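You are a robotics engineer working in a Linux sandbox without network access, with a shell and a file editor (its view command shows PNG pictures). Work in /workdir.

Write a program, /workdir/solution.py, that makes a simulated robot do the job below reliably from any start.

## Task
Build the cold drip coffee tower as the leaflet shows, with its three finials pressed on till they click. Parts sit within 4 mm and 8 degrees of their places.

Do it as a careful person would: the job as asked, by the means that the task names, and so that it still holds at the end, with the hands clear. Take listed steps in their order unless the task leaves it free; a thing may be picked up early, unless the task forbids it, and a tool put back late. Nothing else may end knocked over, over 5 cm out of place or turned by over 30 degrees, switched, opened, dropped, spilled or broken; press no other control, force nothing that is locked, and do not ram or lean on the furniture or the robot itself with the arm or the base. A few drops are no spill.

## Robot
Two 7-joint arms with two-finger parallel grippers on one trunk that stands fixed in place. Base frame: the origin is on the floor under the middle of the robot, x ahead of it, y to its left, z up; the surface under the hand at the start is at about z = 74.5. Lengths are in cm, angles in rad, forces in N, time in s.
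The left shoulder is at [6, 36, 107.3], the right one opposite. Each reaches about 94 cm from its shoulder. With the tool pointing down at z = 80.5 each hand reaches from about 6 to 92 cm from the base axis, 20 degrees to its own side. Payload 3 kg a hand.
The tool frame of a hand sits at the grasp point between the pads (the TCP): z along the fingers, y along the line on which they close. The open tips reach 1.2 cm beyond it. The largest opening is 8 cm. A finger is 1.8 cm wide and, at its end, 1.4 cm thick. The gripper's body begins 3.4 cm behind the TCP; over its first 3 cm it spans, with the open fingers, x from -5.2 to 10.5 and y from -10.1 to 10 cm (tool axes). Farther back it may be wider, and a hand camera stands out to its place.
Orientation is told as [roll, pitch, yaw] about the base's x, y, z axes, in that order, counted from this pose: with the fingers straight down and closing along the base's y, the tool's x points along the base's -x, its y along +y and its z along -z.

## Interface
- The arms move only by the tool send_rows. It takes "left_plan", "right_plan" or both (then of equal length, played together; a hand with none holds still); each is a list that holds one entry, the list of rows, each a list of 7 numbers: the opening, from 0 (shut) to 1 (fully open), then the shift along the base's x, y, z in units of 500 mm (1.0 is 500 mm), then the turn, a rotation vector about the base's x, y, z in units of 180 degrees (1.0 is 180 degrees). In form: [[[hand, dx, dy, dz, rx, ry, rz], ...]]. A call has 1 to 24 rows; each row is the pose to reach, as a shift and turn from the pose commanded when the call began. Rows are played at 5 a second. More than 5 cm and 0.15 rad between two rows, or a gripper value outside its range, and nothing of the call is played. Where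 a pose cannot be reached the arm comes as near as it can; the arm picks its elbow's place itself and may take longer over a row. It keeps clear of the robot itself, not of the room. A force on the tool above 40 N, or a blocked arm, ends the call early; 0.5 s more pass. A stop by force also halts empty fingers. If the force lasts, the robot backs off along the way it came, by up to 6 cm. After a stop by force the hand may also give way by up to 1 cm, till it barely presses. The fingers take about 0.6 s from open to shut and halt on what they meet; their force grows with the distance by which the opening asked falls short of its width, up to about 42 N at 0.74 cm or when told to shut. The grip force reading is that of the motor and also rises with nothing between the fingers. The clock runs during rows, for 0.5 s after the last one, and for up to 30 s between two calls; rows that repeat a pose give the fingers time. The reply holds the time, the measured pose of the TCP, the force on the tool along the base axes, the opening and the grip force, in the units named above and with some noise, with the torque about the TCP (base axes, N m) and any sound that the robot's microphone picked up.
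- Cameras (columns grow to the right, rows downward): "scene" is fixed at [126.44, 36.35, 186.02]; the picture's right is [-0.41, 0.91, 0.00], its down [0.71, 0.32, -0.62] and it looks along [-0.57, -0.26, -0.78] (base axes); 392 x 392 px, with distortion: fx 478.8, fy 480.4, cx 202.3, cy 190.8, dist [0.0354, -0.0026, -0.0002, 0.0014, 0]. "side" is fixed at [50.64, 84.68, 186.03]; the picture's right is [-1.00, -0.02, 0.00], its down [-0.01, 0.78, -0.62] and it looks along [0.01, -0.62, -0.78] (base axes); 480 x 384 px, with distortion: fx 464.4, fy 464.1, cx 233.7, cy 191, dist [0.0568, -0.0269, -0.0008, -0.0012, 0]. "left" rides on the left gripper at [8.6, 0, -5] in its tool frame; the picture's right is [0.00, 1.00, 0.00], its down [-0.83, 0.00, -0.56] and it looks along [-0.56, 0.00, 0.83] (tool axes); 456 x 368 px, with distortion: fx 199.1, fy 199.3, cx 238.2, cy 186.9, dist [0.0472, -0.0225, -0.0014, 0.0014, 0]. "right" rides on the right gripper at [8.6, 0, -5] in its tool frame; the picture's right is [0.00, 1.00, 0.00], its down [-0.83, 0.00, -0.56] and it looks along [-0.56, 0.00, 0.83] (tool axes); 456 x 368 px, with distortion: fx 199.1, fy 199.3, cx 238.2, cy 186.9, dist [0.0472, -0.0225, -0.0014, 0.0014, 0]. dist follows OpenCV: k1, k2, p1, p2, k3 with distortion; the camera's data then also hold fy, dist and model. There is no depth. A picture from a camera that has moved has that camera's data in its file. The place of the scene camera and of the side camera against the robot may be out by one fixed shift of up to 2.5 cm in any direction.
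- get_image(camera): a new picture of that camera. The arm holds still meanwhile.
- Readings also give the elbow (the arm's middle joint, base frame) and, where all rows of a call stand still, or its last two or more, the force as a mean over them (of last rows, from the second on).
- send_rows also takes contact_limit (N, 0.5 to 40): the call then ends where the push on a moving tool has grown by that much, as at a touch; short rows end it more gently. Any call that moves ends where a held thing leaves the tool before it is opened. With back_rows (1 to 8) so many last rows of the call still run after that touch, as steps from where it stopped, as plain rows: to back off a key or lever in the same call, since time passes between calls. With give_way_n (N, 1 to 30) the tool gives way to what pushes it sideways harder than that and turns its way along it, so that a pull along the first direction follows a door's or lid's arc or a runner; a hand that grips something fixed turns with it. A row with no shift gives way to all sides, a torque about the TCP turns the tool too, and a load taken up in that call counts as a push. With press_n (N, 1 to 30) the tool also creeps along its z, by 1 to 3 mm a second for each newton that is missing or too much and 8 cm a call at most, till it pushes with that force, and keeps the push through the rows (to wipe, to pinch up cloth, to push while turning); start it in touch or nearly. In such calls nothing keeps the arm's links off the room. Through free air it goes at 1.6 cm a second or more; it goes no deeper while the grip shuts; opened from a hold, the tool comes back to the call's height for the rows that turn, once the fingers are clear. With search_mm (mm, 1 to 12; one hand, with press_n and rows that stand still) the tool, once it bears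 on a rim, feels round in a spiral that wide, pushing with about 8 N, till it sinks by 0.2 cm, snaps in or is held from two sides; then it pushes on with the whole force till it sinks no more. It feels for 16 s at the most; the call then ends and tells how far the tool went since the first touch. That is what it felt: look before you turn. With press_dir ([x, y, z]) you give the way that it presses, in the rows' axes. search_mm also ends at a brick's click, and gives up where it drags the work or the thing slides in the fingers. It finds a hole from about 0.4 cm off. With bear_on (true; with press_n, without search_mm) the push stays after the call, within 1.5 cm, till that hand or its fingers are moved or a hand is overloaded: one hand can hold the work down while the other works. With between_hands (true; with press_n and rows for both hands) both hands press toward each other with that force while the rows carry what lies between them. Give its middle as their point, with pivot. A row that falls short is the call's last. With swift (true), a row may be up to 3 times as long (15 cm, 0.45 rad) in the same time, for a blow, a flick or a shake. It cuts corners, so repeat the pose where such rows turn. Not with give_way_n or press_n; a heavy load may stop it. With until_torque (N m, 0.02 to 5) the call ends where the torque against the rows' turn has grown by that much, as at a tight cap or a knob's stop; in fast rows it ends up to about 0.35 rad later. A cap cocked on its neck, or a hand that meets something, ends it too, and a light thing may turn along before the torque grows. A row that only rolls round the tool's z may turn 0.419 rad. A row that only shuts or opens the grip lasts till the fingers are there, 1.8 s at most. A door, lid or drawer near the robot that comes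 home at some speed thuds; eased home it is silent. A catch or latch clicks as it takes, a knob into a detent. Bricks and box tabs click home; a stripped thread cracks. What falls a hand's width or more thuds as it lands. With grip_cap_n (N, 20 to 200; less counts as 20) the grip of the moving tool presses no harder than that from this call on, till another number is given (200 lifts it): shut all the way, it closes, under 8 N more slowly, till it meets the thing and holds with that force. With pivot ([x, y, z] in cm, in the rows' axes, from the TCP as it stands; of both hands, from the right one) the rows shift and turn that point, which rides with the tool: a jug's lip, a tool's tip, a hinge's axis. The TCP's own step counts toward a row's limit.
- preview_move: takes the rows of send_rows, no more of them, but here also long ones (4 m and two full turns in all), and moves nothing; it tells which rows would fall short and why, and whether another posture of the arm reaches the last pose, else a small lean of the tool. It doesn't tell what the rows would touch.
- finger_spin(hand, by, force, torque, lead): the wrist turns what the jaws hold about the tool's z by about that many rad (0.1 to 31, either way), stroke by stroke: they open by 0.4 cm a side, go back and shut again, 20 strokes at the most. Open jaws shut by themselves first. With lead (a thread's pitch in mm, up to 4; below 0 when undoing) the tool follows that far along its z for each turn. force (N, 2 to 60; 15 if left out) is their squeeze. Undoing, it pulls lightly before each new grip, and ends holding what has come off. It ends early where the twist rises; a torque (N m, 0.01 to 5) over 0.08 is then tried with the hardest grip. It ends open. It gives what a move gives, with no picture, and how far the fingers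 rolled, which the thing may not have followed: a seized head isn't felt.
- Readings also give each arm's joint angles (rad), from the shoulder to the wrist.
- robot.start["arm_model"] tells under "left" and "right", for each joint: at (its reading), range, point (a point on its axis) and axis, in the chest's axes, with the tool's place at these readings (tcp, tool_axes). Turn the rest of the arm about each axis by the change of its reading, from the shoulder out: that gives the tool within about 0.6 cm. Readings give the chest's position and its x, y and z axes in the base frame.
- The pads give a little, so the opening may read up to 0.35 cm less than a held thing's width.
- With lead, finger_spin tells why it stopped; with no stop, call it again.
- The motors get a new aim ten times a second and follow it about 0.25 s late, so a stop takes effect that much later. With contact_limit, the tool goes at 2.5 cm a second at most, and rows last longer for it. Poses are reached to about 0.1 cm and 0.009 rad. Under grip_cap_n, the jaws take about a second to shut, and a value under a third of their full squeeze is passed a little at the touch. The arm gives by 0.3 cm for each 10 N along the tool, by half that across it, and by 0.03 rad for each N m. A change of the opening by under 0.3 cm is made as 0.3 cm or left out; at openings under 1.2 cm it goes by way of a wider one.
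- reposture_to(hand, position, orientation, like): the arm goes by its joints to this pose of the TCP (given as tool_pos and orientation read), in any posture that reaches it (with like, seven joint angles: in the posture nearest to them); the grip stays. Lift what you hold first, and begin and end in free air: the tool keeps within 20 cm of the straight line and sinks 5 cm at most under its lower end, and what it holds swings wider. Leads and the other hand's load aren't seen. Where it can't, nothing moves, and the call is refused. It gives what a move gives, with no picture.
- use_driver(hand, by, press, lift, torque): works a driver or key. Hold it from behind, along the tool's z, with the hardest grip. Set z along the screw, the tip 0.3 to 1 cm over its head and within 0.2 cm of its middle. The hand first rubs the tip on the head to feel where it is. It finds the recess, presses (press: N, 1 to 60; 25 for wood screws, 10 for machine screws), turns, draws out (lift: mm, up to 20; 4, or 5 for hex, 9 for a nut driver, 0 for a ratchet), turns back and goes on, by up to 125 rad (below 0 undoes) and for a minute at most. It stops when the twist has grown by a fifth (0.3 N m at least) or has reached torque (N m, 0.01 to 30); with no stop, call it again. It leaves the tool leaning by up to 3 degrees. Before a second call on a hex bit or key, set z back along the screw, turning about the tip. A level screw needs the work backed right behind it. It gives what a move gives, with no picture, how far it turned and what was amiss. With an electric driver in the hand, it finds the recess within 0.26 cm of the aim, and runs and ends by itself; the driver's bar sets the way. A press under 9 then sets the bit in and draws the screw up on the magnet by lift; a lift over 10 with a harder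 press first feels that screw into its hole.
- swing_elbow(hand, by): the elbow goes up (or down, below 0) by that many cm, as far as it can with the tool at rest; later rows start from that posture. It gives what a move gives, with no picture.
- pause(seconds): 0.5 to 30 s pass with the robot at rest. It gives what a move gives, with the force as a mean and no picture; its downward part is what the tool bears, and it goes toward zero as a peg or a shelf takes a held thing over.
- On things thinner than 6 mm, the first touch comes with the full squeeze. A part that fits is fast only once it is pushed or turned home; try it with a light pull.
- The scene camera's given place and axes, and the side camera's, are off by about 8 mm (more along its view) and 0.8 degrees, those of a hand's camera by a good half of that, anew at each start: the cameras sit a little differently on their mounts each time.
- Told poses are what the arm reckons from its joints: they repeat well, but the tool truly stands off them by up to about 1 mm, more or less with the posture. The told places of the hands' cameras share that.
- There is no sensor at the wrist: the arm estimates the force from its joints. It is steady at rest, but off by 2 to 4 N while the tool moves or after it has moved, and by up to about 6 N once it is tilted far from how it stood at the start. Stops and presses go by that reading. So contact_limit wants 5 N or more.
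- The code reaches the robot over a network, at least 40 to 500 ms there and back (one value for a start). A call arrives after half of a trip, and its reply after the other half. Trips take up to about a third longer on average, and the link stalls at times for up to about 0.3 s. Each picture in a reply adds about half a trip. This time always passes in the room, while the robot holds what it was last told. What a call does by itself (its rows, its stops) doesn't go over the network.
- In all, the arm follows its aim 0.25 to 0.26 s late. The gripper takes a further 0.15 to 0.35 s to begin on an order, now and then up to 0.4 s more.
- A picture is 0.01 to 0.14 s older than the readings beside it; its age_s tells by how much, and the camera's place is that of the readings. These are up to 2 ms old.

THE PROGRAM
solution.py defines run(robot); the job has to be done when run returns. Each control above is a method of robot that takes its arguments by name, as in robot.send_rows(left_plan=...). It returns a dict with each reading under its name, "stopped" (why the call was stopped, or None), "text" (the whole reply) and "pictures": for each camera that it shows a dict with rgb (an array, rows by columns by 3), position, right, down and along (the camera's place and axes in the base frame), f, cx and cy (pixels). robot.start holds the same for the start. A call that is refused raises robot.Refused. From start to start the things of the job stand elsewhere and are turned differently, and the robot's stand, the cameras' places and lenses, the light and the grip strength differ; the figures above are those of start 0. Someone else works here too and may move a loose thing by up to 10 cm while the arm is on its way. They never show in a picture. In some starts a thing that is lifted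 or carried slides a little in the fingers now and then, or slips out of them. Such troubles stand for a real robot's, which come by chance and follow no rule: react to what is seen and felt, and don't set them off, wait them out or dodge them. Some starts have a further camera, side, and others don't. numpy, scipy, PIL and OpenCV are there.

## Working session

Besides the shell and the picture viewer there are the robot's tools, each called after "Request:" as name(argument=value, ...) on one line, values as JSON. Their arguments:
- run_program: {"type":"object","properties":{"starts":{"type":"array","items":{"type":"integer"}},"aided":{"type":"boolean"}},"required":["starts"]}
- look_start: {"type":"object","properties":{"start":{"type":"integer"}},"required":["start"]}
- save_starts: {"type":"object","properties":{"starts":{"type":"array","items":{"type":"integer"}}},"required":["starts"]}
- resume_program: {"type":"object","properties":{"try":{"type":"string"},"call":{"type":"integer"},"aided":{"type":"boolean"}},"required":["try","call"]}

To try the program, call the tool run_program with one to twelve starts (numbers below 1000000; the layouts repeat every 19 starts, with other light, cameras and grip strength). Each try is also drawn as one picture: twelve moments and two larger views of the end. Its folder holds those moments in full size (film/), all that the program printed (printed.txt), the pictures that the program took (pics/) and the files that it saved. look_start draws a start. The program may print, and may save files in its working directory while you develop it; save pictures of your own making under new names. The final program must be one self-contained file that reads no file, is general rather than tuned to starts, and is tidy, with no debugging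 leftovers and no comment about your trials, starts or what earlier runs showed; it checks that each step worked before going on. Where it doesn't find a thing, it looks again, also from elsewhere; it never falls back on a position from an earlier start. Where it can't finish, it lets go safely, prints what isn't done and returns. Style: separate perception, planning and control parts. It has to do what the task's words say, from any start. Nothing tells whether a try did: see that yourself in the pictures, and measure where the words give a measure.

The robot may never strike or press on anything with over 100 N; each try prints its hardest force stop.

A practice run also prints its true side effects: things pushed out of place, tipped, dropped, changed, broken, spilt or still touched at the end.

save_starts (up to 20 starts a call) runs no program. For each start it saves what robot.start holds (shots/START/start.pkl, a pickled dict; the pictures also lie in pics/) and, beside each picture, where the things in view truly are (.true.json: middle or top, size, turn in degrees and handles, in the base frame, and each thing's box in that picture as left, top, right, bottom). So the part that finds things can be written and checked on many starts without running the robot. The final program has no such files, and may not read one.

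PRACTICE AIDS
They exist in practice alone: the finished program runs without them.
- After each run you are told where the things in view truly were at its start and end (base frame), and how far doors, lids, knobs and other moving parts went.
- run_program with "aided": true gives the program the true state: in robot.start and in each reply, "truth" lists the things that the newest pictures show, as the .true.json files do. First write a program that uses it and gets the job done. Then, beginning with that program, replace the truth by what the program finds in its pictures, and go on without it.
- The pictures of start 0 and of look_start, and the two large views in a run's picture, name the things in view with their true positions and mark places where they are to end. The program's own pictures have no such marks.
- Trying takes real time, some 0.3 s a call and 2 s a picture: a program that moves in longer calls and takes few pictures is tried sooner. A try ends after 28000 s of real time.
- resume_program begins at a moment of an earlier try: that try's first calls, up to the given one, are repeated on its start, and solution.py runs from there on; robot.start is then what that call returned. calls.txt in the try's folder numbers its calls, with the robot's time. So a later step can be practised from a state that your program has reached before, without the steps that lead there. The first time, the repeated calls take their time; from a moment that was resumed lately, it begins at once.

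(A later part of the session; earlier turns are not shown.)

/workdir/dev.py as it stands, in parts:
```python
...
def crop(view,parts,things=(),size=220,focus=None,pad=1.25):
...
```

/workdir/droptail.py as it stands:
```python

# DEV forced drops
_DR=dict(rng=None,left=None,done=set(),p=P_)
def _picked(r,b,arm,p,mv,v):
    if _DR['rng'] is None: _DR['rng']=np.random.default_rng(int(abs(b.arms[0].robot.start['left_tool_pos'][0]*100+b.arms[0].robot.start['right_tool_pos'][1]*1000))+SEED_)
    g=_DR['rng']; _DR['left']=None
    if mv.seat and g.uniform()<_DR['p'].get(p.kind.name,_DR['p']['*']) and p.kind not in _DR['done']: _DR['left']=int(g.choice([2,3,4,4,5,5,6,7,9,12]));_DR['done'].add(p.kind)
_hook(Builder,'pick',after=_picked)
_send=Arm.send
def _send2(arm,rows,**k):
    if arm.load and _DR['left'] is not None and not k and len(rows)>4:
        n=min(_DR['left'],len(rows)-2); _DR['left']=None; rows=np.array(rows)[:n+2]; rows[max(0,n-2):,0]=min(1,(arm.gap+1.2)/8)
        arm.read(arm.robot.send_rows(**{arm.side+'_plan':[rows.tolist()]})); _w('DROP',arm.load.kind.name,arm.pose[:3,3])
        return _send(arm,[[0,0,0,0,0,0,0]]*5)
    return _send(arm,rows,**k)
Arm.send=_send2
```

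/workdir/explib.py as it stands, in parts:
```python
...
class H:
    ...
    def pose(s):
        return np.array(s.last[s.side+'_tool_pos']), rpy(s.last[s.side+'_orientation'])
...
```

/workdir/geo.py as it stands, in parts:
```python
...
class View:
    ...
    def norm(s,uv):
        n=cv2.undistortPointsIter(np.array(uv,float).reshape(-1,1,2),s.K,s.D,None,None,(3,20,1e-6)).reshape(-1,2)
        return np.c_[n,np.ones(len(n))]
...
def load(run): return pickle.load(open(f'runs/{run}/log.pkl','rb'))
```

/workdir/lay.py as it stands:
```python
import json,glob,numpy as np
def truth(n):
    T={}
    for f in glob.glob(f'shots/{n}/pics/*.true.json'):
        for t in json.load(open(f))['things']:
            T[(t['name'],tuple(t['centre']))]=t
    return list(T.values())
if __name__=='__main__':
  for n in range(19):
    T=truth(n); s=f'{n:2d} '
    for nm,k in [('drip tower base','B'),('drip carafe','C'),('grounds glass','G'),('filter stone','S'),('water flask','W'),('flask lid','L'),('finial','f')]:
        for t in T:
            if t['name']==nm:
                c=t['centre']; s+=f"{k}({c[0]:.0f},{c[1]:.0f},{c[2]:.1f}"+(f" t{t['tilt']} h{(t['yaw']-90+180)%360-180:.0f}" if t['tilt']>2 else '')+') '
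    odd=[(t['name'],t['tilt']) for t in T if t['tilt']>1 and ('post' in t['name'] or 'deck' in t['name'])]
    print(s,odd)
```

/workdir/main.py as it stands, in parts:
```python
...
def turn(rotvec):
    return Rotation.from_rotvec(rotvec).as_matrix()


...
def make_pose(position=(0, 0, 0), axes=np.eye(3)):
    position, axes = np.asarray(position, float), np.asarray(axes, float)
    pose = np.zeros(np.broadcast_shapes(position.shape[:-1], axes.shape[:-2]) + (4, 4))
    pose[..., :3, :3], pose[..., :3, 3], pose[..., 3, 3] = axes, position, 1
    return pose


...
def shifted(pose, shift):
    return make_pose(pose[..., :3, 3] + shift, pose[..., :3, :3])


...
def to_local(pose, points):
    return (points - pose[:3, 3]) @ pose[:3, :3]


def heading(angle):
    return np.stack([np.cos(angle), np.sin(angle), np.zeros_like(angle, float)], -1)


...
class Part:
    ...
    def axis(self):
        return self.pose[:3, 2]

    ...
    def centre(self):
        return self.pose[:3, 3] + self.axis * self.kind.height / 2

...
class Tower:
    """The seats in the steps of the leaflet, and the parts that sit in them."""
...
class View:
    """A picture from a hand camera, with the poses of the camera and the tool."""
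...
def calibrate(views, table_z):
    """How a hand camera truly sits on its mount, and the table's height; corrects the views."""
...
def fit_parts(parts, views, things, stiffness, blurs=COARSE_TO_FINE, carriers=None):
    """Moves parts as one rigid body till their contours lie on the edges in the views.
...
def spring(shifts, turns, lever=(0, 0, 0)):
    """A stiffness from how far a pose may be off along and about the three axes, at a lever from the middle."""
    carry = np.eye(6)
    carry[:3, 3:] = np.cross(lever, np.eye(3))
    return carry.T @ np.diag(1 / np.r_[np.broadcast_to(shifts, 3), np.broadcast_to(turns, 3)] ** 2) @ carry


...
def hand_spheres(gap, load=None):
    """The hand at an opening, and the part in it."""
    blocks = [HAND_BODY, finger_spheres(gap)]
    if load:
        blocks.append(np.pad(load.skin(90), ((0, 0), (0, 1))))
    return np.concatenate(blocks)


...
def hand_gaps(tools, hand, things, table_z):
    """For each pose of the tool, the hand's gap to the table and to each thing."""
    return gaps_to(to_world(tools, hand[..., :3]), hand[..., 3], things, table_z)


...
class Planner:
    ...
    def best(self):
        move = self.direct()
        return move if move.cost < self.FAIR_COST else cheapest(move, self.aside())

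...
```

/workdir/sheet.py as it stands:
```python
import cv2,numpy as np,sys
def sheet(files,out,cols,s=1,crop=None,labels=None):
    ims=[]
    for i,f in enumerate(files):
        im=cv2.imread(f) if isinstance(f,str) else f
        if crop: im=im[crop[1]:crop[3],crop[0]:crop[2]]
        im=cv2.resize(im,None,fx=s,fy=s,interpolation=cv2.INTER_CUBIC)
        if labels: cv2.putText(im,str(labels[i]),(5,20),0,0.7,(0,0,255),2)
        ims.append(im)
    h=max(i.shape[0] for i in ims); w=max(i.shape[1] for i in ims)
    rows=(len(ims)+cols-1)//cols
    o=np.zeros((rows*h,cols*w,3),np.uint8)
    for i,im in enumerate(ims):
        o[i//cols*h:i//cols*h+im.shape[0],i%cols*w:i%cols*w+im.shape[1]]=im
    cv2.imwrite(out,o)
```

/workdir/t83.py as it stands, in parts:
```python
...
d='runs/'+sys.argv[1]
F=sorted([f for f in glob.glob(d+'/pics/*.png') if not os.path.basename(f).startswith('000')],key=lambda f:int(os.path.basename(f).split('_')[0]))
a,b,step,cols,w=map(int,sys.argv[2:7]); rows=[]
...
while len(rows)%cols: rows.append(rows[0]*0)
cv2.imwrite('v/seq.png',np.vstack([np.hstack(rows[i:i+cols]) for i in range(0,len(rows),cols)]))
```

```bash
cd /workdir && cat > rq.py <<'E'
from dev import *
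import glob,json
class Raw:
    """views of a final-build run"""
    def __init__(s,d):
        s.F=sorted([f for f in glob.glob('runs/'+d+'/pics/*.png') if not os.path.basename(f).startswith('000')],key=lambda f:int(os.path.basename(f).split('_')[0]))
        s.side=[os.path.basename(f)[:-4].split('_')[1] for f in s.F]; s.mount={}
        f=f'cache/raw_{d}.pkl'
        if not os.path.exists(f):
            n=s.side.index('right'); k=n
            while s.side[k]=='right' and k<n+9: k+=1
            pickle.dump({'left':m.calibrate([s.view(i,8.) for i in range(n)],74.5)[0],'right':m.calibrate([s.view(i,8.) for i in range(n,k)],74.5)[0]},open(f,'wb'))
        s.mount=pickle.load(open(f,'rb'))
    def view(s,n,gap=3.6,load=None):
        pic=json.load(open(s.F[n][:-3]+'json')); pic['rgb']=np.ascontiguousarray(cv2.imread(s.F[n])[...,::-1])
        v=m.View(pic,s.mount.get(s.side[n],np.eye(4)),gap,load); v.n=n; return v
def ideal(x,y,yaw,upto):
    base=m.Part(m.BASE,m.make_pose([x,y,74.45],m.turn(m.UP*np.radians(yaw+90)))); T=m.Tower(base)
    for s in T.seats[1:upto]: s.part=m.Part(s.kind,T.ideal(s))
    return T
E
cat > t84.py <<'E'
from rq import *
R=Raw('039_start129'); T=ideal(52.6,9.2,-103,11)
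posts=[s.part for s in T.seats[8:11]]; print([p.centre for p in posts])
p=min(posts,key=lambda p:np.linalg.norm(p.centre[:2]-[58.6,7.8])); ims=[]
for n in (114,115,116,121,122,123,124,125,126,133,134,135,136,141,142,151):
    v=R.view(n); im=crop(v,[p],[],300,pad=1.05); cv2.putText(im,f'{n}{R.side[n][0]}',(3,16),0,0.55,(0,255,255),2); ims.append(im)
    print(n,R.F[n][-14:],v.tool[:3,3],v.tool[:3,2])
cv2.imwrite('v/seq.png',np.vstack([np.hstack(ims[i:i+4]) for i in range(0,16,4)]))
E
OMP_NUM_THREADS=1 python t84.py
```

```text
[array([58.64,  7.81, 94.9 ]), array([50.79, 15.13, 94.9 ]), array([48.37,  4.67, 94.9 ])]
114 s/446_left.png [ 58.55   7.69 101.67] [ 0.    0.01 -1.  ]
115 s/452_left.png [ 58.57   7.64 105.12] [ 0.    0.01 -1.  ]
116 s/455_left.png [ 64.15   4.32 100.75] [-0. -0. -1.]
121 /475_right.png [58.66 -1.48 98.59] [-0.  0. -1.]
122 /479_right.png [42.12 11.06 97.01] [-0.  0. -1.]
123 /482_right.png [ 48.19   4.51 103.54] [ 0. -0. -1.]
124 /484_right.png [ 48.44   4.71 101.51] [-0.  0. -1.]
125 /489_right.png [ 48.42   4.77 105.02] [ 0. -0. -1.]
126 /492_right.png [ 54.09   8.14 100.58] [-0. -0. -1.]
133 /518_right.png [ 50.86  15.18 103.45] [-0.  0. -1.]
134 /520_right.png [ 50.76  15.24 101.61] [-0.  0. -1.]
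135 /526_right.png [ 50.72  15.17 105.05] [ 0.01 -0.   -1.  ]
136 /529_right.png [ 44.79  12.69 100.55] [ 0.01 -0.   -1.  ]
141 s/551_left.png [ 47.29   1.76 110.44] [-0. -0. -1.]
142 s/554_left.png [ 55.48   6.55 114.2 ] [ 0.01  0.   -1.  ]
151 s/590_left.png [ 61.33   5.79 110.54] [ 0. -0. -1.]
```

View /workdir/v/seq.png

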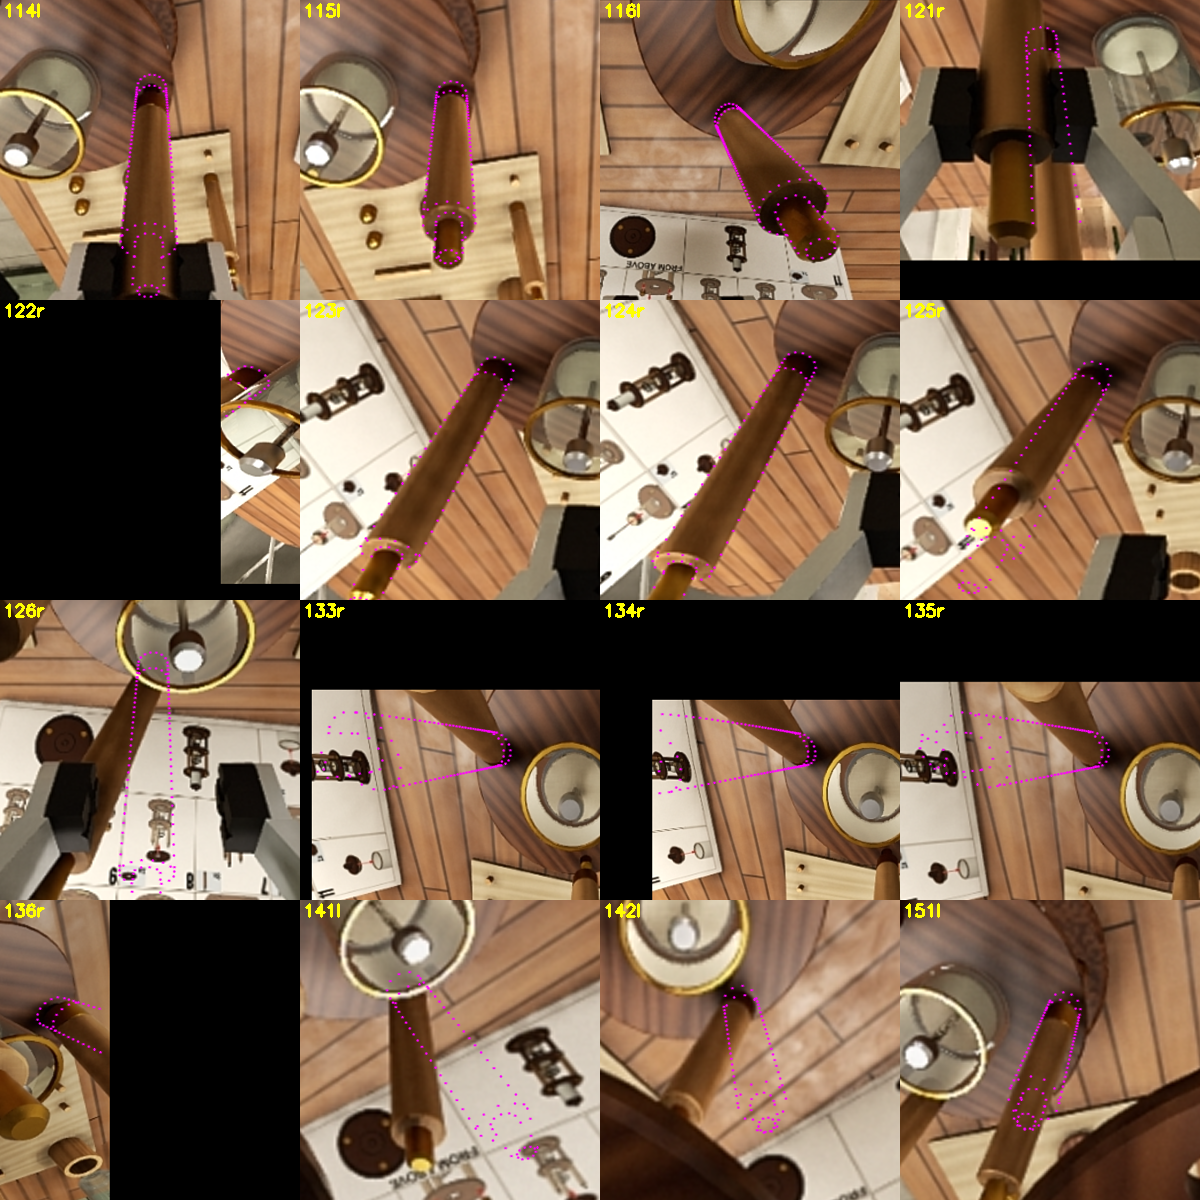

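```bash
cd /workdir && sed -n 478,492p runs/039_start129/calls.txt; cat > t85.py <<'E'
from rq import *
R=Raw('039_start129'); T=ideal(52.6,9.2,-103,9)
p=T.seats[8].part; tip=p.pose[:3,3]+13.9*m.UP
for n in (121,122,123,124,125,126):
    v=R.view(n); print(n,'tip in tool',m.to_local(v.tool,tip[None])[0],'gap',m.hand_gaps(v.tool[None],m.hand_spheres(2),[p],74.5), m.hand_gaps(m.shifted(v.tool,-2.1*m.UP)[None],m.hand_spheres(3.6),[p],74.5))
for ns in ((125,126),(141,142),(151,152)):
    V=[R.view(n) for n in ns]; best=(0,)
    for a in np.arange(0,6.28,0.26):
      for t in (0.1,0.17,0.25,0.33):
        q=m.Part(p.kind,m.shifted(p.pose,0.2*m.UP)@m.make_pose(axes=m.turn(t*m.heading(a))))
        mo,s=m.fit_parts([q],V,[],m.spring(0.3,0.05))
        if s>best[0]: best=(s,m.Part(p.kind,mo@q.pose))
    q=best[1]; print(ns,round(best[0],2),q.pose[:3,3],q.axis,np.degrees(np.arccos(q.axis[2])))
cv2.imwrite('v/seq.png',np.vstack([np.hstack([cv2.resize(cv2.imread(R.F[n]),None,fx=1.5,fy=1.5) for n in r]) for r in ((123,124),(125,126))]))
E
OMP_NUM_THREADS=1 python t85.py
```

```text
478 913.4 s send_rows
479 913.8 s get_image
480 914.6 s preview_move
481 920.3 s send_rows
482 923.9 s send_rows
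483 925.0 s preview_move
484 928.5 s send_rows
485 929.0 s get_image
486 929.7 s preview_move
487 931.8 s send_rows
488 932.2 s get_image
489 933.1 s preview_move
490 935.0 s send_rows
491 936.6 s send_rows
492 937.0 s get_image
121 tip in tool [-9.11  1.83 -3.24] gap [[3. 3.]] [[3.   2.83]]
122 tip in tool [ -0.03 -16.82  -4.88] gap [[3. 3.]] [[3. 3.]]
123 tip in tool [-5.27 -9.6   1.71] gap [[3. 3.]] [[3. 3.]]
124 tip in tool [-5.02 -9.4  -0.37] gap [[3. 3.]] [[3.   2.79]]
125 tip in tool [-4.98 -9.43  3.17] gap [[3. 3.]] [[3. 3.]]
126 tip in tool [-4.55 -0.34 -1.27] gap [[3.   2.35]] [[3.   0.29]]
(125, 126) 0.8 [58.69  7.85 88.65] [-0.16 -0.22  0.96] 15.897045664866937
(141, 142) 0.72 [58.53  7.74 88.79] [-0.16 -0.22  0.96] 15.709960003266747
(151, 152) 0.53 [58.54  7.59 88.3 ] [-0.21 -0.26  0.94] 19.459526633187313
```

View /workdir/v/seq.png

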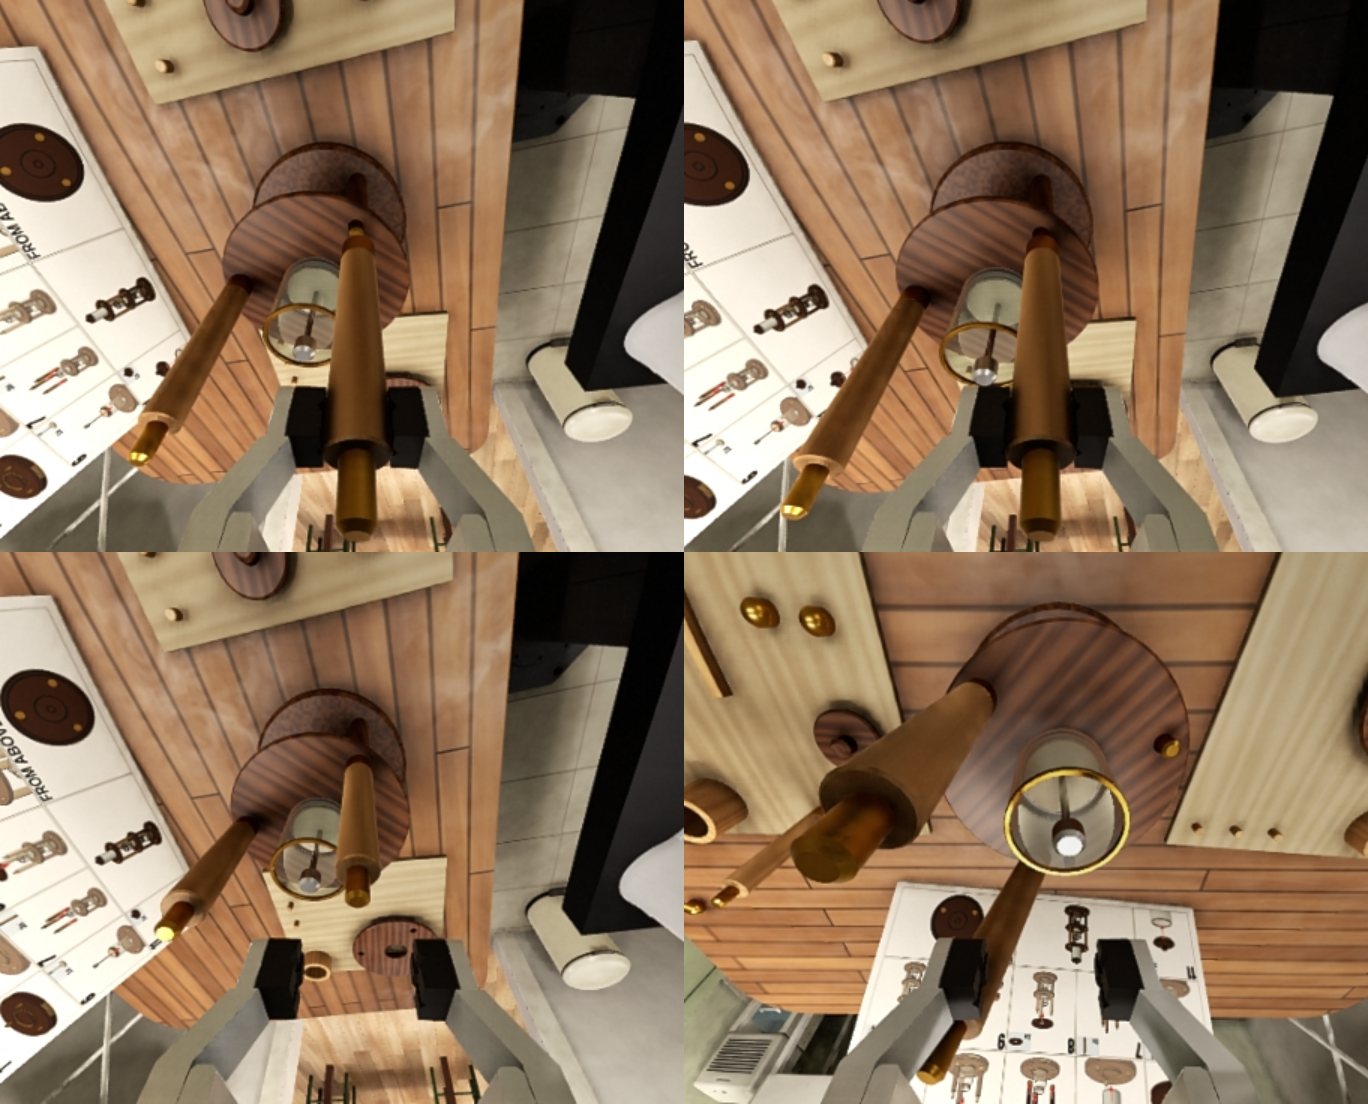

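```bash
cd /workdir && md5sum solution.py && ls && wc -l src/*.py && cat mk.py
```

```text
d35668f083f91d4e738c241373aab708  solution.py
__pycache__
ba.py
cache
cam.py
dev.py
devtail.py
droptail.py
e40.py
e41.py
e42.py
e43.py
e44.py
e45.py
e46.py
e47.py
e48.py
e49.py
e50.py
e51.py
e52.py
e53.py
e54.py
e55.py
e56.py
e57.py
e58.py
e59.py
e60.py
e61.py
e62.py
e63.py
e64.py
e65.py
e66.py
e67.py
ed.py
explib.py
fusstail.py
geo.py
lay.py
lg.sh
main.py
main_old.py
mk.py
mounts.pkl
o1.txt
o2.txt
ph.py
pics
prof.py
resumetail.py
rp.py
rq.py
runs
seattail.py
sheet.py
shots
show.py
solution.py
src
src_013
src_014
src_024
src_027b
src_029
src_031
src_038
src_old
start0
t1.py
t10.py
t11.py
t12.py
t13.py
t14.py
t15.py
t16.py
t17.py
t18.py
t19.py
t2.py
t20.py
t21.py
t22.py
t23.py
t24.py
t25.py
t26.py
t27.py
t28.py
t29.py
t3.py
t30.py
t31.py
t32.py
t33.py
t34.py
t35.py
t36.py
t37.py
t38.py
t39.py
t4.py
t40.py
t41.py
t42.py
t43.py
t44.py
t45.py
t46.py
t47.py
t48.py
t49.py
t5.py
t50.py
t51.py
t52.py
t53.py
t54.py
t55.py
t56.py
t57.py
t58.py
t6.py
t60.py
t61.py
t62.py
t63.py
t64.py
t65.py
t66.py
t67.py
t68.py
t69.py
t7.py
t70.py
t71.py
t72.py
t73.py
t74.py
t75.py
t76.py
t77.py
t78.py
t79.py
t8.py
t80.py
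t81.py
t82.py
t83.py
t84.py
t85.py
t9.py
u1.py
u2.py
u3.py
u4.py
u5.py
u6.py
unused.py
up.py
v
xp.py
xp2.py
xtail.py
   100 src/a_head.py
   331 src/b_kit.py
   157 src/c_cam.py
   155 src/d_fit.py
   119 src/e_col.py
   463 src/f_find.py
   198 src/g_track.py
    96 src/h_kin.py
   179 src/i_clear.py
   300 src/j_plan.py
   128 src/k_arm.py
   666 src/l_build.py
  2892 total
import glob,sys
s=''.join(open(f).read() for f in sorted(glob.glob('/workdir/src/*.py')))
open('/workdir/main.py','w').write(s)
if 'dev' in sys.argv: open('/workdir/solution.py','w').write(s+open('/workdir/devtail.py').read())
if 'final' in sys.argv: open('/workdir/solution.py','w').write(s)
if 'drop' in sys.argv: open('/workdir/solution.py','w').write(s+open('/workdir/devtail.py').read()+open('/workdir/droptail.py').read().replace('P_)',sys.argv[2]+')').replace('SEED_',sys.argv[3]))
if 'fuss' in sys.argv: open('/workdir/solution.py','w').write(s+open('/workdir/devtail.py').read()+open('/workdir/fusstail.py').read().replace('P_',sys.argv[2]).replace('SEED_',sys.argv[3]))
if 'resume' in sys.argv: open('/workdir/solution.py','w').write(s+open('/workdir/devtail.py').read()+open('/workdir/resumetail.py').read().replace('RUN_',sys.argv[2]).replace('VIEW_',sys.argv[3]))
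if 'seat' in sys.argv: open('/workdir/solution.py','w').write(s+open('/workdir/devtail.py').read()+open('/workdir/seattail.py').read().replace('P_:',sys.argv[2]+':').replace('SEED_',sys.argv[3]))
```

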